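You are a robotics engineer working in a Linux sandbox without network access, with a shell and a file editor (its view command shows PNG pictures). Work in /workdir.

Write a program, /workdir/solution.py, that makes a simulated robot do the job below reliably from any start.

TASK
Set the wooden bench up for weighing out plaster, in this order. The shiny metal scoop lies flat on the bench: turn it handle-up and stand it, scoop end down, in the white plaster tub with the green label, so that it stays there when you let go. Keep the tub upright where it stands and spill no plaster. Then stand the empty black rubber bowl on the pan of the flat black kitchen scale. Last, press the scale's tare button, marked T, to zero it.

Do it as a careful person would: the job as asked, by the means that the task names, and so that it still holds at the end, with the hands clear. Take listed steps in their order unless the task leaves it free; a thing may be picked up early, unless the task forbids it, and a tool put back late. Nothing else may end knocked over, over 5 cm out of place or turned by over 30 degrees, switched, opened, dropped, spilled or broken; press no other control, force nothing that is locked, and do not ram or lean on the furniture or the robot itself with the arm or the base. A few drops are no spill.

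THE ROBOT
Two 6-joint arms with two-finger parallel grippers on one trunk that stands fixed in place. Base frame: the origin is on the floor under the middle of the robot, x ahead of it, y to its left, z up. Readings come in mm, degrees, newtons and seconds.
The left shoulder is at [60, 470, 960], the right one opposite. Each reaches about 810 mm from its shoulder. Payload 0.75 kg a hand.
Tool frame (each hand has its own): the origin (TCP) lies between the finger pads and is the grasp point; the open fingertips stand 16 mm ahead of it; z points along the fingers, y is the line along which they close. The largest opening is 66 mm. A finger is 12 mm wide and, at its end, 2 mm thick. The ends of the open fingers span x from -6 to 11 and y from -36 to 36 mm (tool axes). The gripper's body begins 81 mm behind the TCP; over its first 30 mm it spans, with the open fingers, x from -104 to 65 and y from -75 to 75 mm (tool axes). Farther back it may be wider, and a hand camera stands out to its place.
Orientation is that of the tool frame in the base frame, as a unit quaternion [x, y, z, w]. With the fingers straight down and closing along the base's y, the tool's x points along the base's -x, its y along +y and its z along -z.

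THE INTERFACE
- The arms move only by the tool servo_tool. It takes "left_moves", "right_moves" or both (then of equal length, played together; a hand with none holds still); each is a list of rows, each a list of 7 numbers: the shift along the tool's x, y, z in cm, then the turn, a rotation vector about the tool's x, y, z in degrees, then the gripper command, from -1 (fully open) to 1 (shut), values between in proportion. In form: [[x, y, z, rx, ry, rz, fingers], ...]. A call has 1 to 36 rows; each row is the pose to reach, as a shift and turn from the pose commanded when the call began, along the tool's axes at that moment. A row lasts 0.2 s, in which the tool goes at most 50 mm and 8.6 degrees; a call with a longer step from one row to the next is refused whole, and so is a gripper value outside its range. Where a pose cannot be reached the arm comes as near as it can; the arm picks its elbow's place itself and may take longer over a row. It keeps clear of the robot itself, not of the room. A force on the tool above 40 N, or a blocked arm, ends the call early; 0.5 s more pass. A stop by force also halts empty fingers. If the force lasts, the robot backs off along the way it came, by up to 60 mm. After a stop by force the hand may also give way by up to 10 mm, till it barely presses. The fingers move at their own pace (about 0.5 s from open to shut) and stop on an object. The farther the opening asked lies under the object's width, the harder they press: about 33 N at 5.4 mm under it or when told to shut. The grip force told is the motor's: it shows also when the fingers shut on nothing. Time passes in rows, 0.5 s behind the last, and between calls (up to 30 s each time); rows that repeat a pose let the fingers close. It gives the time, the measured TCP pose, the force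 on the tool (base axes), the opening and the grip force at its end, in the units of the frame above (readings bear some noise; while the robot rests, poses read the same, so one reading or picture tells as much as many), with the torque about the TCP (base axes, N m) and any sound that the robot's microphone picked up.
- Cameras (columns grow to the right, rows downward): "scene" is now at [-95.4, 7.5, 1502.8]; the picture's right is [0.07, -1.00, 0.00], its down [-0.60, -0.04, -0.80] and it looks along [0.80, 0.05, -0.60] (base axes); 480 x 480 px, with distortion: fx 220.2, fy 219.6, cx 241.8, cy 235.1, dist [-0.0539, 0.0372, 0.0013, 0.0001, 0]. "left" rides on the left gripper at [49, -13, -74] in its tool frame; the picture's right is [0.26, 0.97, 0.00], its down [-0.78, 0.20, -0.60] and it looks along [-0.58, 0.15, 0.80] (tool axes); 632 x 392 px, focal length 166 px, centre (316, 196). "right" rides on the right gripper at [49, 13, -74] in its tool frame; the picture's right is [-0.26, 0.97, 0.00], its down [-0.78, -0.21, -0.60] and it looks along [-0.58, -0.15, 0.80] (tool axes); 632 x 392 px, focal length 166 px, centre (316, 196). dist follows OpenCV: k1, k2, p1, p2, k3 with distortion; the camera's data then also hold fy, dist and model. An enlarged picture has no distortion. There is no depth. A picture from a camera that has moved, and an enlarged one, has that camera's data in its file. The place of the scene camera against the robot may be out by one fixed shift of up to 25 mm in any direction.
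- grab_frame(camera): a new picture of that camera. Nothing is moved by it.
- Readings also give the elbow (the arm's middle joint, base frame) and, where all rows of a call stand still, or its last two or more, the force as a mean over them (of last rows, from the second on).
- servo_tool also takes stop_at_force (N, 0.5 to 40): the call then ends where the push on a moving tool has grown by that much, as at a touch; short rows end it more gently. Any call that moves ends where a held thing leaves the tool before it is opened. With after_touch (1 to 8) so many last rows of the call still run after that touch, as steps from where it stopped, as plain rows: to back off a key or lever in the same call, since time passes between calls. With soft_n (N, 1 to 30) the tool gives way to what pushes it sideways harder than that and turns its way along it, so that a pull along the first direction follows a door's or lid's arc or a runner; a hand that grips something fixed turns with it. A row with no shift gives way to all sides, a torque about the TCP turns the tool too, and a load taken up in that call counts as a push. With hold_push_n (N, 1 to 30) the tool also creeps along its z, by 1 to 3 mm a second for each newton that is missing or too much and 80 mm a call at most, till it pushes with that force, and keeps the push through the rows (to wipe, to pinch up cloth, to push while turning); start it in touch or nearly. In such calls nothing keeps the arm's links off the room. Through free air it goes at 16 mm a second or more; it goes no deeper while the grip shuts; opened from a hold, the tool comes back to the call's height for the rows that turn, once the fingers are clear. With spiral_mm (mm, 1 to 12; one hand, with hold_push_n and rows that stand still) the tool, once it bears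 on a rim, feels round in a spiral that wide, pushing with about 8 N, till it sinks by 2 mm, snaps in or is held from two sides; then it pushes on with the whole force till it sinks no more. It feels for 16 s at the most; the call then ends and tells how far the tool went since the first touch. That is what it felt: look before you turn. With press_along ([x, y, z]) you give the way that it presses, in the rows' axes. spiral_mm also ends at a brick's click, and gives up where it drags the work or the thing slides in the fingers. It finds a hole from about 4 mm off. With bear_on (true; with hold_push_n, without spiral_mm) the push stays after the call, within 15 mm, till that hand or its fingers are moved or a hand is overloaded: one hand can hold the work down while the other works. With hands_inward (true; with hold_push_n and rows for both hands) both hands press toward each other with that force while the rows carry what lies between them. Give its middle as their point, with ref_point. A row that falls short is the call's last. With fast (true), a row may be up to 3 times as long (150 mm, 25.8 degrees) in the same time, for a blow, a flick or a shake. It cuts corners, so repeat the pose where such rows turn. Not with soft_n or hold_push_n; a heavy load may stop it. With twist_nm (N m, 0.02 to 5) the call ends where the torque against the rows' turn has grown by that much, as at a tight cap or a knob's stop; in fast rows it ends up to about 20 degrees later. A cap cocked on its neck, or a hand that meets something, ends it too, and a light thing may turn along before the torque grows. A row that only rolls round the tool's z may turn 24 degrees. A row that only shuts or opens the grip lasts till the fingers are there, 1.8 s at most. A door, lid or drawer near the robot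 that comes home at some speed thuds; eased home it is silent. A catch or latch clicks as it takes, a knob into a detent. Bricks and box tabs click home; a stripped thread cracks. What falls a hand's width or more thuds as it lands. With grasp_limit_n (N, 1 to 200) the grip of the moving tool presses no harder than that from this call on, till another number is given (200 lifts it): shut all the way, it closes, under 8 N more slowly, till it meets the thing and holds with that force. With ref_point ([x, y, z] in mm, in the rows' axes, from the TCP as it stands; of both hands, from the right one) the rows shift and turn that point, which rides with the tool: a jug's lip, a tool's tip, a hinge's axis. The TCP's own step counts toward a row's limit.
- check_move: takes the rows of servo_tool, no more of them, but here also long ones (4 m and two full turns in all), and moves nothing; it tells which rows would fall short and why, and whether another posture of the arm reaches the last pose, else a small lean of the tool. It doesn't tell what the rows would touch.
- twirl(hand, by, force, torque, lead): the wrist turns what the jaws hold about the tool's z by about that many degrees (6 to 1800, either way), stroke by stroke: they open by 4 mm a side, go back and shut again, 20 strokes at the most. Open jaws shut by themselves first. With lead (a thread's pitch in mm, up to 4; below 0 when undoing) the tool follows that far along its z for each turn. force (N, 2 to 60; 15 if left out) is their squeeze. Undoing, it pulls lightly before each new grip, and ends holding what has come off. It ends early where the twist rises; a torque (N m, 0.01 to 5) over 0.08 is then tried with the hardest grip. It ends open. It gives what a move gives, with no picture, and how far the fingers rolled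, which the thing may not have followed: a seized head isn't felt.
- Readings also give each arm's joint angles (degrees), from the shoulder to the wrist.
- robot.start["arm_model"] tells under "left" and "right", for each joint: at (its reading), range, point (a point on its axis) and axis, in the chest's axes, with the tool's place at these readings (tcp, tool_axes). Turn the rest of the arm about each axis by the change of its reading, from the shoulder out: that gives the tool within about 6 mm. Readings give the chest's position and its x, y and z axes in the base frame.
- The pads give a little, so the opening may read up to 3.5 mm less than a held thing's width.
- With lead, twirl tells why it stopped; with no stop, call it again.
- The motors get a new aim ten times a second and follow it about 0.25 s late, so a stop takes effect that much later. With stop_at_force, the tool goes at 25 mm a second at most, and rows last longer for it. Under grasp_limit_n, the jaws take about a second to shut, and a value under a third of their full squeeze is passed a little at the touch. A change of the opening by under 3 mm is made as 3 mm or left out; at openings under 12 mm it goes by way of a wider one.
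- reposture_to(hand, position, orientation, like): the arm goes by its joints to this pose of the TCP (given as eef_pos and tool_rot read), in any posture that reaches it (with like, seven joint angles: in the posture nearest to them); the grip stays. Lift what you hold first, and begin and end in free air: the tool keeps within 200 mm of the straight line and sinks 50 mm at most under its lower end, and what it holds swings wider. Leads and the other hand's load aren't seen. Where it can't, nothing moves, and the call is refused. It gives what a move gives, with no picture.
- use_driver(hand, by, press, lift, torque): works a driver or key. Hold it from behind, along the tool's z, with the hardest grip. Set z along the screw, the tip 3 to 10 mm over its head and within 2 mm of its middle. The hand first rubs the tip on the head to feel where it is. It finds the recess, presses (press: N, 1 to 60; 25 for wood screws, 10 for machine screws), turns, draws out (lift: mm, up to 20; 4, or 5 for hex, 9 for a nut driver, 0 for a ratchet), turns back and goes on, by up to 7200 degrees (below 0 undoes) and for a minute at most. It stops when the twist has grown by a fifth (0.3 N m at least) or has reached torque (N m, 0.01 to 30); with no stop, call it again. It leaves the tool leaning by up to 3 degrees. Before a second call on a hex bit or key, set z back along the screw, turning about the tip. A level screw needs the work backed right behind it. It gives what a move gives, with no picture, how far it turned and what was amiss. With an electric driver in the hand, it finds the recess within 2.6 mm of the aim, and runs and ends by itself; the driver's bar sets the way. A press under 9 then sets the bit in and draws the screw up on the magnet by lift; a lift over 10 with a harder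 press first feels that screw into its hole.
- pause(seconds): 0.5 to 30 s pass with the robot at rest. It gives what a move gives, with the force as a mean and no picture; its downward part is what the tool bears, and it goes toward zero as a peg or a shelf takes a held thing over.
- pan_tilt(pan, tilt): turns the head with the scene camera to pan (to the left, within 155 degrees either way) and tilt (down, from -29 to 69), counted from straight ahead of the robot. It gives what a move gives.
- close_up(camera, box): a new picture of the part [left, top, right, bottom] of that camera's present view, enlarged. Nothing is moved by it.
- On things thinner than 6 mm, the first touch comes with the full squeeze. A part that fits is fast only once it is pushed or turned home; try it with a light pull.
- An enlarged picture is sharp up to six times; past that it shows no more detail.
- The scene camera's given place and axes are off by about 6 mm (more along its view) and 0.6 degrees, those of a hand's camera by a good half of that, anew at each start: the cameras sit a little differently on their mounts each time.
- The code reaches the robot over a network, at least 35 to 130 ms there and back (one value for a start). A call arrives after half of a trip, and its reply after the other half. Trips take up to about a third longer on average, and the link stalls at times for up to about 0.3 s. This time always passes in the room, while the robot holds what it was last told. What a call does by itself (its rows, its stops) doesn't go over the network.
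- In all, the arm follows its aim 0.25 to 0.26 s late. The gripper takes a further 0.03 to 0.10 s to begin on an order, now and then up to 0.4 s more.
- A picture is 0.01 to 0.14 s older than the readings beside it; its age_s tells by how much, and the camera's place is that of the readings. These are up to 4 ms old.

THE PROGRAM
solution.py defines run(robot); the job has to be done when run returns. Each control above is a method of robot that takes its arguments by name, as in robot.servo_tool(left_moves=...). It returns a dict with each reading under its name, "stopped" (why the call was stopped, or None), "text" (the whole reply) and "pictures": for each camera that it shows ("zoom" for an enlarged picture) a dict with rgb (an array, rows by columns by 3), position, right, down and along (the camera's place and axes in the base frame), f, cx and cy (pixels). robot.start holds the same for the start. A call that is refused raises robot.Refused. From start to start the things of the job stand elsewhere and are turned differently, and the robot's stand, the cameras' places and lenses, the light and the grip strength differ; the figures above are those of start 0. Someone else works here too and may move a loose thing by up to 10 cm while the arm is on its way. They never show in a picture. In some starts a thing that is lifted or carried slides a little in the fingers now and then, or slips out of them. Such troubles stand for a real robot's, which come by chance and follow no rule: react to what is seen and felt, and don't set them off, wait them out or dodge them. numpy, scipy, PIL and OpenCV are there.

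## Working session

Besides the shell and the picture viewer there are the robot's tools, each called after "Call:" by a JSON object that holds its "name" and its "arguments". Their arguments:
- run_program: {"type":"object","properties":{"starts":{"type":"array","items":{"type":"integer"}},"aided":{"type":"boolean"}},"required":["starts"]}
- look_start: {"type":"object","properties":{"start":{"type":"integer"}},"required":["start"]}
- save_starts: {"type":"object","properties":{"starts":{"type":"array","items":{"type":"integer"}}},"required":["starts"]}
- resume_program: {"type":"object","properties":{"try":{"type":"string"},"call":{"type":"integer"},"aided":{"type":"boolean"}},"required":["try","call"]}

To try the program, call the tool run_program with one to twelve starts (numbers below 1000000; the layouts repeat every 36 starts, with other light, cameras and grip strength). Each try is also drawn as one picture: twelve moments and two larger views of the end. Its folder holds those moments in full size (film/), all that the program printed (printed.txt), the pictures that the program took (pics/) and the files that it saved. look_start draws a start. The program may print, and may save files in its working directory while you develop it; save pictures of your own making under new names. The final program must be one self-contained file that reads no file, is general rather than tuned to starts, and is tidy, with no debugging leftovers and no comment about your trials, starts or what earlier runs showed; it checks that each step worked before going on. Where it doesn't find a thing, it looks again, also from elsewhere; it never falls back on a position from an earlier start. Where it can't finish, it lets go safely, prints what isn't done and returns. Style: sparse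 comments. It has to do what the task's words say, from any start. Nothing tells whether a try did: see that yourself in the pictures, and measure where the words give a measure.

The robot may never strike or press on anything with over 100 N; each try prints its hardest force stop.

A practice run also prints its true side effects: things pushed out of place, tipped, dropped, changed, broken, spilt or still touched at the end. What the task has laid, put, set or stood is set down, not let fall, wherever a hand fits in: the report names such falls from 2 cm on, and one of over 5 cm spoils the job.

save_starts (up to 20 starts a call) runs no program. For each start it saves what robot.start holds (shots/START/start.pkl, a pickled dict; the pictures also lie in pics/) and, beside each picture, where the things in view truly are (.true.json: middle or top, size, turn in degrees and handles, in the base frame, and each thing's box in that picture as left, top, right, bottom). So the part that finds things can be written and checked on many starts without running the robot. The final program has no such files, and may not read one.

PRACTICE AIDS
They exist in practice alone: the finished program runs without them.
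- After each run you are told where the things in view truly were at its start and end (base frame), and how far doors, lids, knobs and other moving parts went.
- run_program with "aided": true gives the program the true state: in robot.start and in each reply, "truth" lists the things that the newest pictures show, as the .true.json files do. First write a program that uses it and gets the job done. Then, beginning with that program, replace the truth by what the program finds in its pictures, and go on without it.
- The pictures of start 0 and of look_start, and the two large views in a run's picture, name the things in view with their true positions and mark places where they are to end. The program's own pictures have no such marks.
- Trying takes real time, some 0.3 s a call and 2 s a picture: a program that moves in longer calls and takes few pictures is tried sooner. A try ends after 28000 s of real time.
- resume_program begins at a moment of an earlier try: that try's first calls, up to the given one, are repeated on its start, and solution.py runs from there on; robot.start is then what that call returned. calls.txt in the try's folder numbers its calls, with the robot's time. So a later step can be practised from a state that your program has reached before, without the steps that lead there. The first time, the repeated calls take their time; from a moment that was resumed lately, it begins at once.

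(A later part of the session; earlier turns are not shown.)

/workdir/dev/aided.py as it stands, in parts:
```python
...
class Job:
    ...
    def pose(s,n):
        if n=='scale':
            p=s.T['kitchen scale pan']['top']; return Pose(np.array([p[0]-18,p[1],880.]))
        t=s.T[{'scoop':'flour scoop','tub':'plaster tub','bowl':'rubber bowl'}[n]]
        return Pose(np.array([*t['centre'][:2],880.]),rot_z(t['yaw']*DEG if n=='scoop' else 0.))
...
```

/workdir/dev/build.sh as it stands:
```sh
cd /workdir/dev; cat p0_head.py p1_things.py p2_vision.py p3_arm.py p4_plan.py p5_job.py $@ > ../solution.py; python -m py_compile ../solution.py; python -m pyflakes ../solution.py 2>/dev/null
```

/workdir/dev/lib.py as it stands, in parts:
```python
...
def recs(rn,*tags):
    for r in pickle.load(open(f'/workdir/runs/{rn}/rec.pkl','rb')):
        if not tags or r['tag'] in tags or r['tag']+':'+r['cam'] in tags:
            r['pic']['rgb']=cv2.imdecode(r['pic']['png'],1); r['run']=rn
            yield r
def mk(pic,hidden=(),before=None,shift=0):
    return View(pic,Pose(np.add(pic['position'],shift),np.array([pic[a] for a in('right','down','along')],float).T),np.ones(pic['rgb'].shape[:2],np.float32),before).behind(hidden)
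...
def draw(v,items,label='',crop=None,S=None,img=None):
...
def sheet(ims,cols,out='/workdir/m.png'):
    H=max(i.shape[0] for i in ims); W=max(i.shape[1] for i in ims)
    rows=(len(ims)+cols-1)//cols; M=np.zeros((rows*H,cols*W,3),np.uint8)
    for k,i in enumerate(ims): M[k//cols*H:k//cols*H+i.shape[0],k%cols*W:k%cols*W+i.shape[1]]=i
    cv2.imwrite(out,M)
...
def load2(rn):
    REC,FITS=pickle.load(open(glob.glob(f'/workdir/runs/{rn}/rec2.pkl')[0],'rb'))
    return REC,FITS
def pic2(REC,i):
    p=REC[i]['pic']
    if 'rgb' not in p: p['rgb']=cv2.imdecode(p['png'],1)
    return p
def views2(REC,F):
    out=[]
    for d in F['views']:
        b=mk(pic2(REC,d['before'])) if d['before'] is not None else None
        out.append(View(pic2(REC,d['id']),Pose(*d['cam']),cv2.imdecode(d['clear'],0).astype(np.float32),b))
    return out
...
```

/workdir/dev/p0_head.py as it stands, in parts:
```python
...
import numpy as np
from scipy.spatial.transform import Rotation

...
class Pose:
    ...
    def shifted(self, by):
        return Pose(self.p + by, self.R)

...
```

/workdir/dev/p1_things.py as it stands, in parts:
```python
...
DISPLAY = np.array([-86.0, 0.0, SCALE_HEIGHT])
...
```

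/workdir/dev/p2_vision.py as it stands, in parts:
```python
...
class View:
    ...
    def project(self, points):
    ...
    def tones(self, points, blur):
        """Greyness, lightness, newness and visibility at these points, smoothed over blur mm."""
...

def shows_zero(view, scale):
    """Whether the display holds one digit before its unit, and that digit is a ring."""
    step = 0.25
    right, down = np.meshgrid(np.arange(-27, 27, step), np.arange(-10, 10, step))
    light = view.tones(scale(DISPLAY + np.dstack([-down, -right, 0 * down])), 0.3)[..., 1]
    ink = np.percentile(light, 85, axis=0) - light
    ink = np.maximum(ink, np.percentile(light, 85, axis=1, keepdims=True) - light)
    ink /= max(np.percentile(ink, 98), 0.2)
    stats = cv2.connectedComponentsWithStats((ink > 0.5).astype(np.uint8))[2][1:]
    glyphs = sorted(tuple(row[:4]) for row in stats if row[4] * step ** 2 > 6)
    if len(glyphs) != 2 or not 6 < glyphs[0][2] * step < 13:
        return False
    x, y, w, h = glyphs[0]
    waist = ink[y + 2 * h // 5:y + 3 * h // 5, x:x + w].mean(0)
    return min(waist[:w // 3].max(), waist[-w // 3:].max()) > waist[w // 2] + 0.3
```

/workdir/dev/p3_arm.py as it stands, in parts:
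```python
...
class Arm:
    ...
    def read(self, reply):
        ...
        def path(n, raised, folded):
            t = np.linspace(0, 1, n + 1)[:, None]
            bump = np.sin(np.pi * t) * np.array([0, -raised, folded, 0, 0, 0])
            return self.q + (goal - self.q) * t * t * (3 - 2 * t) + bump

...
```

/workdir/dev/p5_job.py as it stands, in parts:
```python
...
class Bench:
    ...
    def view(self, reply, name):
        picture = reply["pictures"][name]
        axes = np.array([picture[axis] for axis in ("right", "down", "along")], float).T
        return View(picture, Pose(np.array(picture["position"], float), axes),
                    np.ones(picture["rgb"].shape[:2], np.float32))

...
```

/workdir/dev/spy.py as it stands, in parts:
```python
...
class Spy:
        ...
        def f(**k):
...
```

```bash
cd /workdir/dev && export OMP_NUM_THREADS=1 OPENBLAS_NUM_THREADS=1 && grep -n "tare" ../runs/013_start6/log.txt | cut -c1-170 | head -48; python - <<'E'
exec(open('/workdir/dev/lib.py').read())
ims=[]
for rn in ('013_start6','013_start19'):
    REC,FITS=load2(rn)
    ids=[i for i,r in enumerate(REC) if r['tag'].startswith('tare') and r['zoom']]
    print(rn,ids)
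    for i in ids[:2]+ids[-1:]: ims.append(draw(mk(pic2(REC,i)),[],f'{rn} {i}',None,420))
sheet(ims,3)
E
```

```text
112:91 152.1 travel<look_at_scale<tare right [ 490.4 -332.3 1020.4] w 65.5 F [-10.3, -4.0, -2.4] q [17.6, 18.6, 0.0, 72.5, 0.3, 89.0, -0.8] 
113:93 None pic 30 close_look:scale<look_at_scale<tare scoop ([620.0, 132.0, 982.0], 128.0, 110, [[606.0, 155.0, 1042.0]]) tub ([634.0, 107.0, 930.0], 15.0, 0, None) bowl
114:      fit 76 close_look:scale<look_at_scale<tare SCALE 0.89 [ 561.5 -277.6  877.8] d [-1.1  0.2 -2.2] [ 0.9  0.9 -2.4]
115:94 155.8 reach<tare right [ 474.1 -328.1  935.1] w 0.0 F [2.0, -0.1, 4.9] q [18.9, 18.3, 0.0, 89.4, -0.1, 71.9, 0.2] 
116:96 None pic 31 close_look:scale<tare scoop ([620.0, 132.0, 982.0], 128.0, 110, [[606.0, 155.0, 1042.0]]) tub ([634.0, 107.0, 930.0], 15.0, 0, None) bowl ([575.0, -277
117:      fit 77 close_look:scale<tare SCALE 0.93 [ 563.9 -282.5  879.5] d [ 2.4 -4.9 -0.5] [ 0.7  0.  -0.3]
118:97 158.2 reach<tare right [ 475.  -332.7  934.5] w 0.0 F [-10.8, -3.4, -1.9] q [18.3, 18.4, 0.0, 89.5, -0.1, 72.0, -0.5] 
119:99 None pic 32 close_look:scale<tare scoop ([620.0, 132.0, 982.0], 128.0, 110, [[606.0, 155.0, 1042.0]]) tub ([634.0, 107.0, 930.0], 15.0, 0, None) bowl ([575.0, -277
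120:      fit 78 close_look:scale<tare SCALE 0.93 [ 564.3 -282.3  879.8] d [ 0.3  0.2 -0.2] [ 0.7  0.  -0. ]
121:100 160.6 reach<tare right [ 476.8 -332.6  925.7] w 0.0 F [1.7, 0.9, 5.6] q [18.3, 19.2, 0.0, 89.9, -0.1, 70.7, -0.8] 
122:101 161.6 feel<tare right [ 476.4 -333.   923.2] w 0.0 F [1.9, 1.3, 5.9] q [18.3, 19.3, 0.0, 90.2, -0.1, 70.4, -0.8] 
123:102 162.5 feel<tare right [ 476.7 -332.9  920.1] w 0.0 F [1.8, 1.2, 4.3] q [18.3, 19.6, 0.0, 90.4, -0.1, 70.0, -0.8] 
124:103 163.5 feel<tare right [ 476.3 -333.1  917. ] w 0.0 F [-0.4, 0.3, 5.9] q [18.3, 19.8, 0.0, 90.8, -0.1, 69.5, -0.8] 
125:104 164.4 feel<tare right [ 476.5 -333.   915.8] w 0.0 F [1.8, 2.2, 8.1] q [18.3, 19.8, 0.0, 91.0, -0.1, 69.1, -0.8] click
126:105 166.8 tare right [ 474.  -335.6 1017.6] w 0.0 F [0.9, 0.0, -8.0] q [18.1, 15.2, 0.0, 78.0, -0.3, 86.9, -0.9] 
127:106 172.6 travel<park<tare right [ 250.4 -639.9 1149.9] w 0.0 F [8.2, -5.1, 5.0] q [-41.8, -17.4, 0.0, 90.8, 0.1, 106.4, -42.0] 
128:107 None pic 33 survey<tare scoop ([620.0, 132.0, 982.0], 128.0, 110, [[606.0, 155.0, 1042.0]]) tub ([634.0, 107.0, 930.0], 15.0, 0, None) bowl ([575.0, -277.0, 928.0
129:108 None pic 34 search_scene:scale<survey:scale<tare scoop ([620.0, 132.0, 982.0], 128.0, 110, [[606.0, 155.0, 1042.0]]) tub ([634.0, 107.0, 930.0], 15.0, 0, None) bo
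130:      fit 83 search_scene:scale<survey:scale<tare SCALE 0.79 [ 577.7 -272.1  880. ] d [-0.1 -1.6  0. ] [ 0.   0.  -0.6]
131:109 None pic 35 tare scoop ([620.0, 132.0, 982.0], 128.0, 110, [[606.0, 155.0, 1042.0]]) tub ([634.0, 107.0, 930.0], 15.0, 0, None) bowl ([575.0, -277.0, 928.0], -165
134:112 184.4 travel<look_at_scale<tare right [ 490.  -332.8 1023.1] w 65.9 F [1.0, -0.5, 5.9] q [17.8, 18.3, 0.0, 72.3, -0.2, 89.2, -0.3] 
135:114 None pic 36 close_look:scale<look_at_scale<tare scoop ([620.0, 132.0, 982.0], 128.0, 110, [[606.0, 155.0, 1042.0]]) tub ([634.0, 107.0, 930.0], 15.0, 0, None) bow
136:      fit 84 close_look:scale<look_at_scale<tare SCALE 0.89 [ 561.1 -277.9  877.9] d [-0.3 -0.2 -2.1] [ 0.9  0.8 -2.4]
137:115 188.1 reach<tare right [ 473.7 -328.8  936.8] w 0.0 F [2.7, 0.8, 6.7] q [18.8, 18.2, 0.0, 89.1, 0.0, 72.5, 0.2] 
138:117 None pic 37 close_look:scale<tare scoop ([620.0, 132.0, 982.0], 128.0, 110, [[606.0, 155.0, 1042.0]]) tub ([634.0, 107.0, 930.0], 15.0, 0, None) bowl ([575.0, -27
139:      fit 85 close_look:scale<tare SCALE 0.93 [ 564.  -282.1  879.5] d [ 2.8 -4.2 -0.5] [ 0.8  0.  -0.3]
140:118 190.6 reach<tare right [ 474.7 -332.7  935.7] w 0.0 F [-1.9, -0.1, 4.4] q [18.3, 18.3, 0.0, 89.2, 0.0, 72.4, -0.3] 
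141:120 None pic 38 close_look:scale<tare scoop ([620.0, 132.0, 982.0], 128.0, 110, [[606.0, 155.0, 1042.0]]) tub ([634.0, 107.0, 930.0], 15.0, 0, None) bowl ([575.0, -27
142:      fit 86 close_look:scale<tare SCALE 0.93 [ 564.1 -282.4  879.8] d [ 0.1 -0.3 -0.2] [0.7 0.1 0.1]
143:121 193.0 reach<tare right [ 475.3 -332.8  925.3] w 0.0 F [1.6, 0.9, 4.8] q [18.2, 19.0, 0.0, 90.4, 0.0, 70.5, -0.3] 
144:122 194.0 feel<tare right [ 475.2 -333.6  923.5] w 0.0 F [2.1, 1.4, 5.0] q [18.2, 19.0, 0.0, 90.7, 0.0, 70.2, -0.4] 
145:123 194.9 feel<tare right [ 475.3 -333.5  919.6] w 0.0 F [2.1, 1.2, 5.4] q [18.2, 19.3, 0.0, 90.9, 0.0, 69.8, -0.4] 
146:124 195.9 feel<tare right [ 476.  -333.2  916.9] w 0.0 F [2.5, 0.6, 6.0] q [18.2, 19.6, 0.0, 91.1, 0.0, 69.2, -0.4] 
147:125 196.8 feel<tare right [ 476.1 -333.5  915.5] w 0.0 F [2.1, 1.8, 8.1] q [18.2, 19.6, 0.0, 91.3, 0.1, 68.8, -0.5] click
148:126 199.2 tare right [ 474.6 -334.9 1018. ] w 0.0 F [0.3, 0.1, -8.3] q [17.9, 15.1, 0.0, 78.0, 0.2, 86.7, -0.6] 
149:127 205.0 travel<park<tare right [ 250.2 -640.  1150.2] w 0.0 F [7.7, -5.9, 5.7] q [-41.9, -17.2, 0.0, 90.6, 0.1, 106.7, -42.1] 
150:128 None pic 39 survey<tare scoop ([620.0, 132.0, 982.0], 128.0, 110, [[606.0, 155.0, 1042.0]]) tub ([634.0, 107.0, 930.0], 15.0, 0, None) bowl ([575.0, -277.0, 928.0
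151:129 None pic 40 search_scene:scale<survey:scale<tare scoop ([620.0, 132.0, 982.0], 128.0, 110, [[606.0, 155.0, 1042.0]]) tub ([634.0, 107.0, 930.0], 15.0, 0, None) bo
152:      fit 91 search_scene:scale<survey:scale<tare SCALE 0.78 [ 577.8 -272.1  880. ] d [-0.1 -1.5  0. ] [ 0.   0.  -0.6]
153:130 None pic 41 tare scoop ([620.0, 132.0, 982.0], 128.0, 110, [[606.0, 155.0, 1042.0]]) tub ([634.0, 107.0, 930.0], 15.0, 0, None) bowl ([575.0, -277.0, 928.0], -165
157:134 217.5 travel<look_at_scale<tare right [ 489.1 -331.9 1022.9] w 65.9 F [3.7, -0.6, 6.2] q [17.7, 18.2, 0.0, 72.5, 0.3, 89.2, -0.3] 
158:136 None pic 42 close_look:scale<look_at_scale<tare scoop ([620.0, 132.0, 982.0], 128.0, 110, [[606.0, 155.0, 1042.0]]) tub ([634.0, 107.0, 930.0], 15.0, 0, None) bow
159:      fit 92 close_look:scale<look_at_scale<tare SCALE 0.89 [ 561.1 -277.6  877.8] d [-0.2  0.4 -2.2] [ 0.8  0.8 -2.2]
160:137 221.2 reach<tare right [ 473.3 -329.6  935.5] w 0.0 F [2.3, 0.4, 6.3] q [18.9, 18.2, 0.0, 89.5, -0.3, 72.2, 0.2] 
161:139 None pic 43 close_look:scale<tare scoop ([620.0, 132.0, 982.0], 128.0, 110, [[606.0, 155.0, 1042.0]]) tub ([634.0, 107.0, 930.0], 15.0, 0, None) bowl ([575.0, -27
162:      fit 93 close_look:scale<tare SCALE 0.93 [ 564.  -282.2  879.7] d [ 3.  -4.7 -0.3] [ 0.7  0.  -0.4]
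163:140 223.6 reach<tare right [ 474.7 -334.   935.9] w 0.0 F [-14.7, -4.1, -3.2] q [18.2, 18.3, 0.0, 89.2, 0.0, 72.6, -0.6] 
164:142 None pic 44 close_look:scale<tare scoop ([620.0, 132.0, 982.0], 128.0, 110, [[606.0, 155.0, 1042.0]]) tub ([634.0, 107.0, 930.0], 15.0, 0, None) bowl ([575.0, -27
013_start6 [35, 41, 47, 53, 59, 65]
013_start19 [50, 56, 62, 68, 74, 80]
```

View /workdir/m.png

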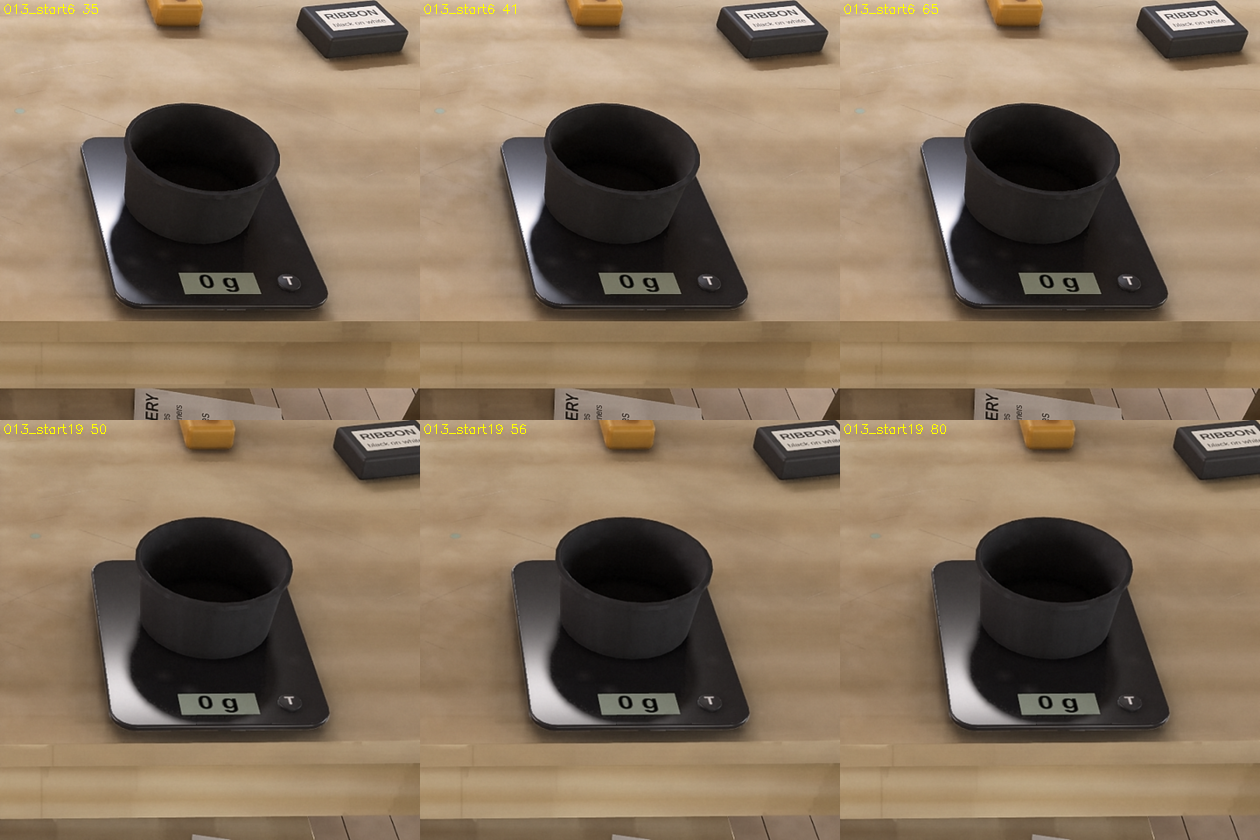

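```bash
cd /workdir/dev && export OMP_NUM_THREADS=1 OPENBLAS_NUM_THREADS=1 && cat > t14.py <<'E'
exec(open('/workdir/dev/lib.py').read())
def crops(v,pose,step=0.25):
    right, down = np.meshgrid(np.arange(-36, 36, step), np.arange(-16, 16, step))
    uv=v.project(pose(DISPLAY + np.dstack([-down, -right, 0 * down]))).astype(np.float32)
    return cv2.remap(v.picture['rgb'][...,::-1].copy(),uv,None,cv2.INTER_LINEAR)
ims=[]
for rn in sorted(os.listdir('/workdir/runs')):
    if not os.path.exists(f'/workdir/runs/{rn}/rec2.pkl') or rn[:3] in ('011',): continue
    REC,FITS=load2(rn); seen=set()
    for i,F in enumerate(FITS):
        if F['look']=='SCALE' and F['tag'].startswith(('search_scene','close_look:scale<look')):
            key=(F['tag'],sum(f['tag']==F['tag'] for f in FITS[:i])>0)
            if key in seen: continue
            seen.add(key)
            v=views2(REC,F)[0]; p=Pose(*F['pose']); z=shows_zero(v,p)
            im=crops(v,p); cv2.putText(im,f"{rn[1:]} {i} {z}",(2,12),0,0.45,(0,255,255),1); ims.append(im)
sheet(ims,5); print(len(ims))
E
python t14.py
```

```text
36
```

View /workdir/m.png

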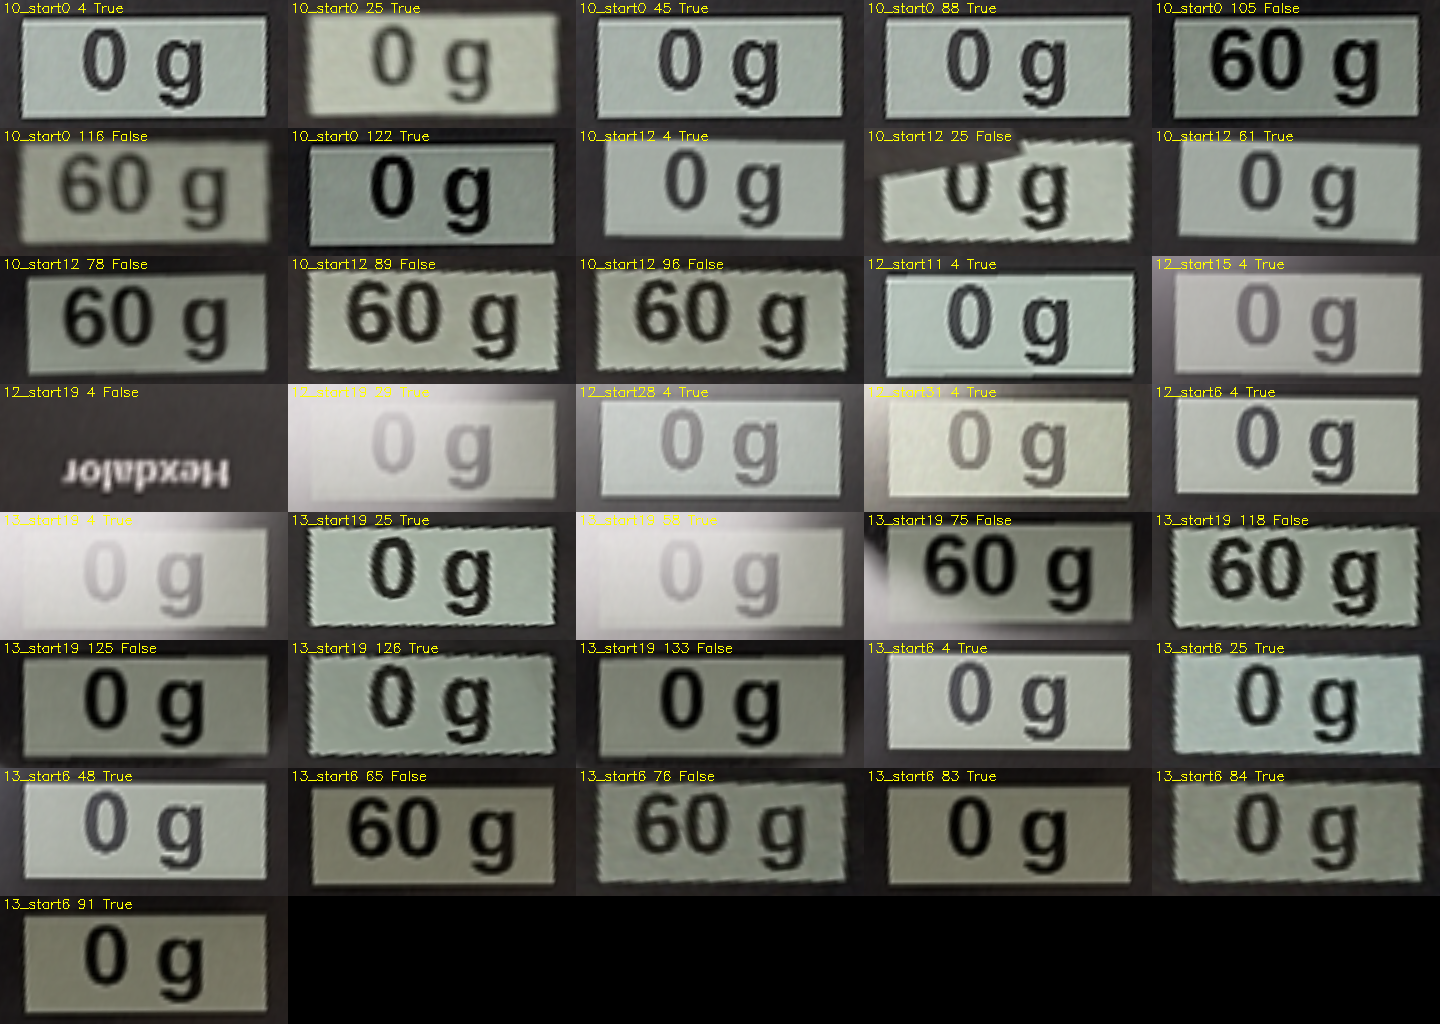

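```bash
cd /workdir/dev && export OMP_NUM_THREADS=1 OPENBLAS_NUM_THREADS=1 && python - <<'E'
s=open('p2_vision.py').read()
i=s.index('def shows_zero')
s=s[:i]+'''def shows_zero(view, scale):
    """Whether a line across the display meets just four strokes: two of the 0 and two of the g."""
    right, down = np.meshgrid(np.arange(-26, 26, 0.25), np.arange(-1.5, 2, 0.5))
    dark = -view.tones(scale(DISPLAY + np.dstack([-down, -right, 0 * down])), 0.5)[..., 1].mean(0)
    peaks, sizes = find_peaks(dark, prominence=0.01)
    strokes = right[0, peaks[sizes["prominences"] > 0.15 * sizes["prominences"].max(initial=0)]]
    return len(strokes) == 4 and 24 < np.ptp(strokes) < 32

'''
open('p2_vision.py','w').write(s)
s=open('p0_head.py').read()
s=s.replace("from scipy.spatial","from scipy.signal import find_peaks\nfrom scipy.spatial")
open('p0_head.py','w').write(s)
E
cat > t15.py <<'E'
exec(open('/workdir/dev/lib.py').read())
for rn in sorted(os.listdir('/workdir/runs')):
    if not os.path.exists(f'/workdir/runs/{rn}/rec2.pkl'): continue
    REC,FITS=load2(rn); out=[]
    for i,F in enumerate(FITS):
        if F['look']=='SCALE' and F['tag'].startswith(('search_scene','close_look:scale<look')):
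            v=views2(REC,F)[0]; p=Pose(*F['pose'])
            out.append(f"{i}{F['tag'][0]}:{sum(shows_zero(v,p.shifted([a,b,0])) for a in (-2.5,0,2.5) for b in (-2.5,0,2.5))}")
    print(rn,*out)
E
python t15.py; grep -n "set_bowl" ../runs/013_start19/log.txt | cut -c1-210 | grep -v "search_scene:\(tub\|scale\)\|survey<" | sed 's/scoop (.*) tub/tub/' | head -70
```

```text
009_start0
009_start12
010_start0 4s:9 25c:9 45s:9 88s:9 105s:0 116c:0 122s:9
010_start12 4s:6 25c:9 61s:9 78s:0 89c:0 96c:0 102c:0 108c:0 119c:0
011_start0 4s:9 25c:9
011_start14 4s:9 25c:9
011_start21 4s:9 25c:9
011_start25 4s:9 25c:9
012_start11 4s:9
012_start15 4s:9
012_start19 4s:0 29s:9
012_start28 4s:9
012_start31 4s:9
012_start6 4s:9
013_start19 4s:9 25c:9 58s:9 75s:0 90s:0 107s:0 118c:0 125s:9 126c:9 133s:9 134c:9 141s:9 142c:9 149s:9 150c:9 157s:9 158c:9 165s:9
013_start6 4s:9 25c:9 48s:9 65s:0 76c:0 83s:9 84c:9 91s:9 92c:9 99s:9 100c:9 107s:9 108c:9 115s:9 116c:9 123s:9
102:88 167.5 travel<park<set_bowl right [ 290.1 -608.1 1185.9] w 66.0 F [9.7, -5.9, 8.4] q [-34.2, -21.1, 0.0, 87.7, 4.4, 100.3, -43.5] 
103:89 169.9 travel<park<set_bowl right [ 249.6 -639.9 1150.9] w 66.0 F [0.9, 0.5, 4.0] q [-41.8, -17.5, 0.0, 90.7, -0.1, 106.6, -41.9] 
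109:93 None pic 28 search_scene:bowl<survey:bowl<set_bowl tub ([612.0, 239.0, 930.0], 84.0, 0, None) bowl ([630.0, 34.0, 910.0], -115.0, 0, No
110:      fit 68 search_scene:bowl<survey:bowl<set_bowl BOWL 0.85 [658.6  33.8 880. ] d [-2.1 -1.1  0. ] [0. 0. 0.]
111:94 181.7 travel<take:bowl<set_bowl right [ 547.  -183.9 1241.9] w 66.0 F [-14.4, -8.6, -9.7] q [26.2, 9.3, 0.0, 63.0, 16.3, 48.3, -47.3] 
112:95 185.1 travel<take:bowl<set_bowl right [ 549.1   10.8 1009.2] w 66.0 F [-12.9, -12.2, 0.6] q [41.3, 38.3, 0.0, 56.9, 19.8, 35.0, -48.4] 
113:97 None pic 29 close_look:bowl<take:bowl<set_bowl tub ([612.0, 239.0, 930.0], 84.0, 0, None) bowl ([630.0, 34.0, 910.0], -115.0, 0, None)
114:      fit 69 close_look:bowl<take:bowl<set_bowl BOWL 0.92 [630.2  41.  883.9] d [-3.1  4.3  3.9] [-0.4 -3.7  0. ]
115:98 188.1 reach<take:bowl<set_bowl right [564.3  43.7 970.9] w 48.0 F [-21.5, -19.9, -3.3] q [42.8, 49.0, 0.0, 44.7, 16.8, 36.1, -44.7] 
116:100 None pic 30 close_look:bowl<take:bowl<set_bowl tub ([612.0, 239.0, 930.0], 84.0, 0, None) bowl ([630.0, 34.0, 910.0], -115.0, 0, None)
117:      fit 70 close_look:bowl<take:bowl<set_bowl BOWL 0.91 [627.4  41.8 883.7] d [-2.8  0.8  3.7] [-0.9 -3.2 -0. ]
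118:101 191.2 reach<take:bowl<set_bowl right [572.5  60.2 925.4] w 48.0 F [-19.5, -19.8, 1.3] q [43.5, 56.8, 0.0, 38.2, 16.5, 34.8, -44.4] 
119:102 192.6 fingers<take:bowl<set_bowl right [574.1  60.7 927.8] w 4.8 F [-20.3, -19.0, 1.0] q [43.4, 57.0, 0.0, 37.5, 16.2, 34.8, -44.1] 
120:103 194.3 take:bowl<set_bowl right [547.7  25.1 959.6] w 4.6 F [22.2, 19.9, -1.3] q [42.6, 42.5, 0.0, 58.6, 20.5, 29.3, -49.2] 
121:104 198.1 travel<put_down<set_bowl right [ 609.7 -127.1  974.2] w 4.6 F [-2.4, -1.9, 4.0] q [38.6, 33.7, 0.0, 71.7, -42.8, 33.8, 32.7] 
122:105 199.1 reach<put_down<set_bowl right [ 610.2 -126.8  959.6] w 4.6 F [1.9, 2.6, 4.7] q [38.5, 34.5, 0.0, 73.2, -44.9, 31.7, 35.6] 
123:106 200.3 feel<put_down<set_bowl right [ 610.6 -127.6  954.8] w 4.6 F [1.3, 2.4, 6.0] q [38.4, 34.8, 0.0, 73.8, -46.0, 30.9, 36.7] 
124:107 201.4 feel<put_down<set_bowl right [ 611.3 -127.   950.3] w 4.6 F [0.1, 1.5, 6.1] q [38.4, 35.2, 0.0, 74.0, -47.0, 30.4, 37.8] 
125:108 202.6 feel<put_down<set_bowl right [ 611.3 -126.5  950.1] w 4.6 F [2.8, 5.5, 11.5] q [38.5, 35.2, 0.0, 74.4, -48.4, 29.9, 38.9] 
126:109 203.8 feel<put_down<set_bowl right [ 612.2 -126.1  950.1] w 4.6 F [-2.9, 1.1, 13.3] q [38.5, 35.2, 0.0, 74.6, -49.7, 29.3, 40.2] 
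127:110 205.2 fingers<put_down<set_bowl right [ 611.7 -125.5  945.2] w 47.9 F [-5.4, -2.1, 7.3] q [38.6, 35.7, 0.0, 74.7, -50.1, 29.3, 40.6] 
128:111 207.1 withdraw<put_down<set_bowl right [ 584.2 -131.2 1014.2] w 47.9 F [13.4, 11.5, -3.9] q [40.1, 26.6, 0.0, 76.3, -42.4, 35.5, 32.4] 
129:112 214.7 travel<park<set_bowl right [ 280.6 -620.6 1202. ] w 47.9 F [10.3, -4.5, 8.4] q [-29.8, -24.5, 0.0, 88.5, -6.1, 96.4, -31.1] 
130:113 217.7 travel<park<set_bowl right [ 249.1 -638.9 1152.2] w 47.9 F [1.4, 1.0, 3.8] q [-41.8, -17.8, 0.0, 90.7, 0.0, 106.7, -42.0] 
136:117 None pic 34 search_scene:bowl<survey:bowl<set_bowl tub ([612.0, 239.0, 930.0], 84.0, 0, None) bowl ([642.0, -202.0, 928.0], -166.0, 0,
137:      fit 85 search_scene:bowl<survey:bowl<set_bowl BOWL 0.74 [ 675.2 -205.2  898. ] d [-26.8   5.7   0. ] [0. 0. 0.]
143:121 None pic 38 search_scene:bowl<survey:bowl<set_bowl tub ([612.0, 239.0, 930.0], 84.0, 0, None) bowl ([642.0, -202.0, 928.0], -166.0, 0,
144:      fit 100 search_scene:bowl<survey:bowl<set_bowl BOWL 0.74 [ 675.1 -204.8  898. ] d [-26.9   6.2   0. ] [0. 0. 0.]
145:122 233.0 travel<take:bowl<set_bowl right [ 583.5 -191.5 1061.1] w 65.8 F [-18.0, -9.8, -6.6] q [27.9, 27.6, 0.0, 56.0, 0.4, 65.4, -13.2] 
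146:123 234.4 travel<take:bowl<set_bowl right [ 583.9 -176.8 1045.1] w 65.8 F [-16.5, -9.5, -4.5] q [29.0, 29.5, 0.0, 55.6, 0.7, 64.3, -12.5] 
147:125 None pic 39 close_look:bowl<take:bowl<set_bowl tub ([612.0, 239.0, 930.0], 84.0, 0, None) bowl ([642.0, -202.0, 928.0], -166.0, 0, Non
148:      fit 101 close_look:bowl<take:bowl<set_bowl BOWL 0.67 [ 649.3 -203.6  905.1] d [-1.2 -1.6  7.1] [ 0.3 -1.8  0. ]
149:126 237.2 reach<take:bowl<set_bowl right [ 601.  -168.  1001.5] w 47.9 F [-2.7, -2.1, 4.0] q [29.2, 34.4, 0.0, 55.6, -0.1, 59.7, -12.5] 
150:128 None pic 40 close_look:bowl<take:bowl<set_bowl tub ([612.0, 239.0, 930.0], 84.0, 0, None) bowl ([642.0, -202.0, 928.0], -166.0, 0, Non
151:      fit 102 close_look:bowl<take:bowl<set_bowl BOWL 0.7 [ 645.2 -199.1  907.1] d [-4.1  4.6  9.1] [-1.1  0.7 -0. ]
152:129 240.3 reach<take:bowl<set_bowl right [ 610.3 -156.   953.6] w 47.9 F [2.8, 0.6, 5.7] q [29.8, 38.7, 0.0, 57.2, -0.5, 53.7, -11.6] 
153:130 241.9 fingers<take:bowl<set_bowl right [ 609.9 -155.   952.6] w 2.2 F [-0.4, -1.9, 5.0] q [29.9, 38.8, 0.0, 57.2, -0.5, 53.6, -11.8] 
154:131 243.6 take:bowl<set_bowl right [ 593.7 -163.5 1002.5] w 1.9 F [4.4, 1.6, -8.6] q [30.0, 33.6, 0.0, 56.7, -0.6, 59.7, -12.0] 
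155:132 246.0 travel<put_down<set_bowl right [ 599.2 -135.4  979.4] w 1.9 F [-20.9, -13.6, -5.6] q [32.3, 38.5, 0.0, 52.7, -1.9, 58.4, -8.6] 
156:133 247.0 reach<put_down<set_bowl right [ 597.4 -135.5  963. ] w 1.9 F [4.5, 2.2, 5.5] q [32.3, 38.6, 0.0, 55.6, -1.7, 55.8, -8.7] 
157:134 248.2 feel<put_down<set_bowl right [ 597.2 -134.7  957.2] w 2.1 F [4.3, 3.4, 5.9] q [32.4, 38.6, 0.0, 56.7, -1.7, 54.5, -8.8] 
158:135 249.3 feel<put_down<set_bowl right [ 597.  -133.8  954.4] w 2.2 F [-0.6, 1.0, 7.0] q [32.4, 38.6, 0.0, 57.3, -1.5, 53.7, -9.1] 
159:136 250.5 feel<put_down<set_bowl right [ 597.6 -133.1  952.5] w 2.4 F [5.4, 4.2, 13.0] q [32.4, 38.6, 0.0, 57.8, -1.5, 52.8, -9.1] 
160:137 251.7 feel<put_down<set_bowl right [ 598.  -132.9  952.4] w 2.2 F [7.0, 5.6, 17.6] q [32.4, 38.4, 0.0, 58.4, -1.5, 51.9, -9.0] 
161:138 253.7 fingers<put_down<set_bowl right [ 598.  -136.   937.6] w 48.1 F [3.0, 1.9, 5.4] q [32.1, 39.2, 0.0, 59.4, -1.2, 51.1, -9.0] 
162:139 255.8 withdraw<put_down<set_bowl right [ 582.1 -144.9 1018.5] w 48.1 F [10.1, 6.7, -4.3] q [32.2, 33.6, 0.0, 53.6, -1.1, 62.8, -8.8] 
163:140 263.4 travel<park<set_bowl right [ 262.7 -630.6 1165.5] w 48.1 F [9.5, -5.8, 7.0] q [-38.4, -19.1, 0.0, 89.3, 0.0, 104.6, -40.3] 
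164:141 265.2 travel<park<set_bowl right [ 249.5 -638.8 1151. ] w 48.1 F [0.3, 2.1, 2.4] q [-41.7, -17.8, 0.0, 91.0, 0.1, 106.4, -42.1] 
170:145 None pic 44 search_scene:bowl<survey:bowl<set_bowl tub ([612.0, 239.0, 930.0], 84.0, 0, None) bowl ([632.0, -186.0, 928.0], -168.0, 0,
171:      fit 117 search_scene:bowl<survey:bowl<set_bowl BOWL 0.73 [ 665.7 -188.   898. ] d [-27.1   5.    0. ] [0. 0. 0.]
```

View /workdir/runs/013_start19/film.png

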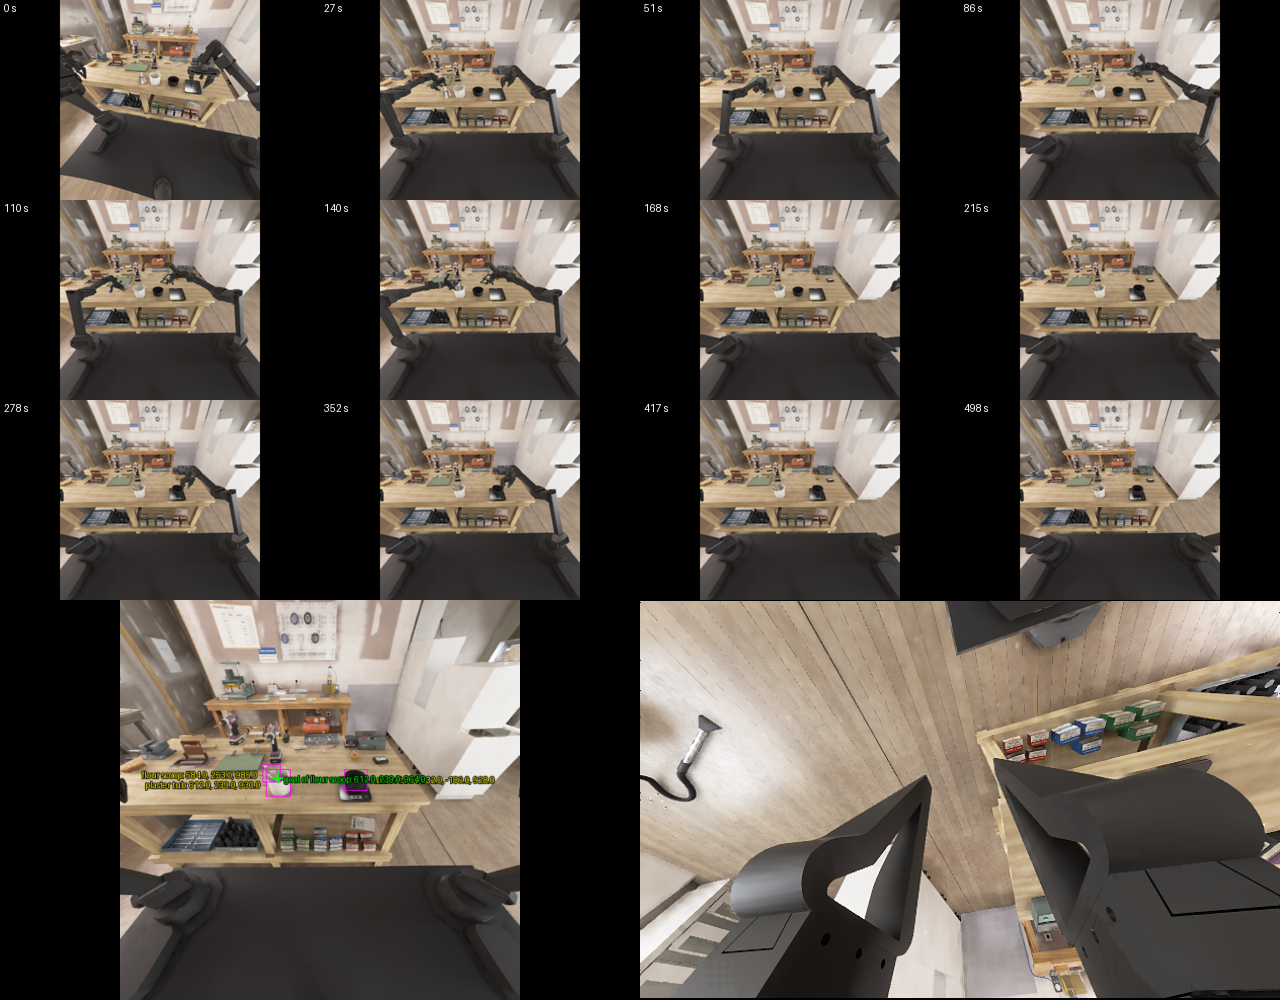

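```bash
cd /workdir/dev && cat > lg.sh <<'E'
# lg.sh run pattern
grep -n "$2" /workdir/runs/$1/log.txt | grep -v " pic .*survey" | sed -e 's/^[0-9]*://' -e 's/ tub (.*//' -e 's/ q \[.*\]//' -e 's/<stand_scoop//' -e 's/<set_bowl//' -e 's/None pic/pic/' -e 's/\.0\([],]\)/\1/g' -e 's/  */ /g'| cut -c1-150
E
sed -n 1,103p ../runs/013_start19/log.txt > /tmp/a.txt; sh lg.sh 013_start19 . | sed -n 9,92p
```

```text
12 pic 6 close_look:scale<look_at_scale scoop ([654, 406, 901], 25, 0, [[713, 435, 905]])
 fit 25 close_look:scale<look_at_scale SCALE 0.87 [ 617.7 -180.3 880.1] d [-24. 2.4 0.1] [-3. -2.7 0. ]
13 26.7 travel<take:scoop<take_scoop left [588.7 402.4 993.1] w 66.0 F [-17.6, 2.7, -2.8] 
15 pic 7 close_look:scoop<take:scoop<take_scoop scoop ([654, 406, 901], 25, 0, [[713, 435, 905]])
 fit 26 close_look:scoop<take:scoop<take_scoop SCOOP 0.74 [707.8 428.9 907. ] d [ 8.9 -4.8 2. ] [11.1 -0.4 -6.5]
16 30.2 reach<take:scoop<take_scoop left [671.7 429.7 956.5] w 43.9 F [-26.3, -0.6, -5.4] 
18 pic 8 close_look:scoop<take:scoop<take_scoop scoop ([654, 406, 901], 25, 0, [[713, 435, 905]])
 fit 27 close_look:scoop<take:scoop<take_scoop SCOOP 0.68 [710.2 434.4 905.9] d [2.5 5.5 0.9] [12.5 -0.8 -0.1]
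19 33.3 reach<take:scoop<take_scoop left [692.5 429.4 908.2] w 43.9 F [-23, 0.4, -0.3] 
20 34.7 fingers<take:scoop<take_scoop left [693.1 429.6 908.3] w 15.8 F [-12.3, 1.1, 2] 
21 36.4 take:scoop<take_scoop left [673. 437.5 960.2] w 15.4 F [25.4, -0.5, -1.7] 
23 pic 9 take_scoop scoop ([636, 413, 949], 29, 8, [[692, 445, 958]])
 fit 28 take_scoop SCOOP 0.55 [692.4 443.8 956.8] d [ 1. -0. -2.] [ 2.8 -10.8 1.8]
24 45.6 travel<put_down left [612.1 422.1 947.9] w 15.4 F [3.9, -0.5, 4.3] 
25 46.6 reach<put_down left [614.1 421.3 933.6] w 15.4 F [2.3, 0.2, 4] 
26 47.8 feel<put_down left [614.9 421. 928.7] w 15.4 F [3.5, -0.6, 4.8] 
27 48.9 feel<put_down left [615.4 420.9 922.4] w 15.4 F [3.7, -0.8, 4.4] 
28 50.1 feel<put_down left [615. 420.8 916. ] w 15.4 F [-1.7, 0.5, 3.6] 
29 51.2 feel<put_down left [615.1 420.8 910.6] w 15.4 F [3.9, -0.4, 5.5] 
30 52.4 feel<put_down left [615.8 420.8 906.2] w 15.4 F [4.9, -1.9, 7.3] 
31 53.6 feel<put_down left [616.5 421.8 904.1] w 15.4 F [10, -2.7, 11.8] 
32 54.8 feel<put_down left [617.1 421.9 904.1] w 15.3 F [7.3, -2.6, 16.5] 
33 56.1 fingers<put_down left [619.7 426. 902.9] w 42.9 F [1.3, 3, 10.7] 
34 58.3 withdraw<put_down left [606.8 401.2 983.4] w 44.2 F [0.2, 1, -7.8] 
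35 65.9 travel<park left [ 273.3 644.1 1149.2] w 44.2 F [9.8, 6.5, 6.6] 
36 67.8 travel<park left [ 250.9 640.1 1152.7] w 44.2 F [9.1, 6.3, 7.3] 
37 75.4 travel<park right [ 250.6 -640.8 1149.2] w 66.0 F [10.6, -6.8, 7.2] 
 fit 37 search_scene:scoop<survey:scoop SCOOP 0.56 [633.5 430.1 905. ] d [-0.1 -0.6 0. ] [10.8 -0. 5.5]
 fit 38 search_scene:scoop<survey:scoop SCOOP_UPTURNED 0.49 [647.7 437.6 894. ] d [14.2 7. 0. ] [-4.7 0. -3.3]
40 86.1 travel<__init__ right [ 526. -70.9 1186.5] w 66.0 F [-15.4, -9.9, -5.5] 
41 88.1 travel<__init__ right [ 529.5 -13. 1111.6] w 66.0 F [-16.5, -11.6, -4.9] 
43 pic 12 __init__ scoop ([661, 394, 901], 144, 0, [[607, 432, 905]])
44 pic 13 __init__ scoop ([661, 394, 901], 144, 0, [[607, 432, 905]])
45 pic 14 __init__ scoop ([661, 394, 901], 144, 0, [[607, 432, 905]])
46 pic 15 __init__ scoop ([661, 394, 901], 144, 0, [[607, 432, 905]])
47 97.2 travel<take:scoop<take_scoop left [ 630.4 438.4 1023.4] w 66.0 F [-22.1, 0.3, -6.5] 
48 99.2 travel<take:scoop<take_scoop left [646.8 410.8 986.5] w 66.0 F [-10.3, 0.6, 0.8] 
50 pic 16 close_look:scoop<take:scoop<take_scoop scoop ([661, 394, 901], 144, 0, [[607, 432, 905]])
 fit 39 close_look:scoop<take:scoop<take_scoop SCOOP 0.68 [607.7 438. 905.6] d [-12.8 4.8 0.6] [ 7.8 -0.6 0.1]
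51 102.1 reach<take:scoop<take_scoop left [614.6 433.1 950. ] w 49.9 F [23, -0.4, 0.7] 
53 pic 17 close_look:scoop<take:scoop<take_scoop scoop ([661, 394, 901], 144, 0, [[607, 432, 905]])
 fit 40 close_look:scoop<take:scoop<take_scoop SCOOP 0.69 [604.5 434.5 903.4] d [-3.2 -3.4 -1.6] [-0.1 -0. 0.5]
54 105.3 reach<take:scoop<take_scoop left [623.9 418.8 900. ] w 49.9 F [0.3, 1, 5.7] 
55 106.7 fingers<take:scoop<take_scoop left [624.5 418.4 897.8] w 14.2 F [3.5, 0.4, 4.9] 
56 108.5 take:scoop<take_scoop left [620.4 422.7 944.4] w 14.2 F [1.3, -1.6, -9.1] 
58 pic 18 take_scoop scoop ([659, 400, 948], 147, 3, [[604, 436, 951]])
 fit 41 take_scoop SCOOP 0.56 [603.3 437.2 950.5] d [ 1.3 -0.7 0.3] [ 0.2 -2. 0.2]
59 117.5 travel left [ 557.9 289.8 1261. ] w 14.2 F [18.3, -0.6, 9.4] 
60 122.5 travel left [ 615.4 248.4 1152. ] w 14.2 F [-4.8, 2, -0.1] 
62 pic 19 views<held_scoop scoop ([614, 247, 1108], 91, 95, [[612, 259, 1173]])
 fit 42 views<held_scoop TUB 0.83 [636.2 238.2 880. ] d [-0.1 -0. 0. ] [0. 0. 0.]
63 pic 20 views<held_scoop scoop ([614, 247, 1108], 90, 95, [[612, 259, 1173]])
 fit 43 views<held_scoop TUB 0.71 [619.5 237.5 869.3] d [ -1.5 -3.7 -10.7] [-2.1 -2.5 0. ]
 fit 44 held_scoop SCOOP_ALOFT 0.58 [ 618.5 262.5 1170.9] d [ 7.8 9.5 -2.8] [16.7 -0.4 4.4]
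64 125.6 reach left [ 606.6 237.8 1144.9] w 14.2 F [17.3, -3.1, 1.3] 
66 pic 21 views<held_scoop scoop ([607, 240, 1101], 151, 94, [[601, 246, 1166]])
 fit 45 views<held_scoop TUB 0.82 [636.3 238.3 880. ] d [0.1 0. 0. ] [0. 0. 0.]
67 pic 22 views<held_scoop scoop ([607, 240, 1101], 151, 94, [[601, 246, 1166]])
 fit 46 views<held_scoop TUB 0.68 [619.7 237.4 869.6] d [ 0.2 -0.2 0.2] [-0.1 -0.3 0. ]
 fit 47 held_scoop SCOOP_ALOFT 0.54 [ 609.6 249.6 1160.7] d [ 0.8 -0.4 -4.6] [0.9 0.3 0.2]
 fit 48 held_scoop SCOOP_ALOFT 0.55 [ 615.9 252.7 1161.6] d [10.7 -2.1 0.1] [ 1.8 21.1 -2.4]
 fit 49 held_scoop SCOOP_ALOFT 0.54 [ 609.2 249.8 1164.8] d [-4.1 5.3 -2. ] [ 0.1 -18.6 5.9]
 fit 50 held_scoop SCOOP_ALOFT 0.55 [ 616. 252.6 1161.4] d [13.2 -5.9 5.4] [ 3.6 40.2 -8.2]
68 129.2 reach left [ 600.1 235.7 1138. ] w 14.2 F [19.2, -2.3, 1.3] 
69 131.6 feel left [ 599.7 235.6 1125.6] w 14.2 F [1.4, 1.3, 4.8] 
70 132.9 feel left [ 600.2 235.3 1112.9] w 14.2 F [2.1, 0.2, 4.3] 
71 134.3 feel left [ 599.8 235.7 1101.1] w 14.2 F [-1.1, 1.2, 3.1] 
72 135.7 feel left [ 599.3 235.3 1089.6] w 14.2 F [1.6, -0.4, 4.5] 
73 137.0 feel left [ 599.9 234.9 1076.8] w 14.2 F [1.9, -0.5, 4.5] 
74 138.4 feel left [ 599.7 235.3 1065.6] w 14.2 F [0.8, 0.5, 4.4] 
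75 139.8 feel left [ 599.5 235.3 1053.6] w 14.2 F [2.3, -1.2, 5.2] 
76 140.9 feel left [ 599.4 235.4 1048.2] w 14.2 F [1.1, -1.4, 5.5] 
77 142.1 feel left [ 599.2 235.2 1044. ] w 14.2 F [2.2, -1.5, 5.8] 
78 143.3 feel left [ 599.4 235. 1040.3] w 14.2 F [0.9, -1.9, 6.1] 
79 144.4 feel left [ 600.1 234.9 1039.9] w 14.2 F [0.7, -1, 8.8] 
80 145.8 fingers left [ 599.6 234.8 1030.2] w 30.1 F [1.7, 0.1, 5.8] 
81 147.2 fingers left [ 599.4 234.5 1029.7] w 66.0 F [-2, 1.7, 2.8] 
82 149.5 stand_scoop left [ 541.5 298.5 1075.4] w 66.0 F [15, -3, -1.7] 
83 157.1 travel<park left [ 249.4 639.4 1151.3] w 66.0 F [-7, -6.2, -10.3] 
84 157.9 travel<park left [ 249.4 639.7 1151.4] w 66.0 F [-5.4, -6.5, -10] 
86 pic 23 views<scoop_stands scoop ([584, 253, 985], 155, 108, [[563, 265, 1046]])
 fit 51 views<scoop_stands TUB 0.85 [636. 238.9 880. ] d [-0.3 0.7 0. ] [0. 0. 0.]
87 pic 24 views<scoop_stands scoop ([584, 253, 985], 155, 108, [[563, 265, 1046]])
 fit 52 views<scoop_stands TUB 0.63 [619.2 238.2 869.3] d [-0.5 0.9 -0.3] [ 0.1 -0.3 -0. ]
```

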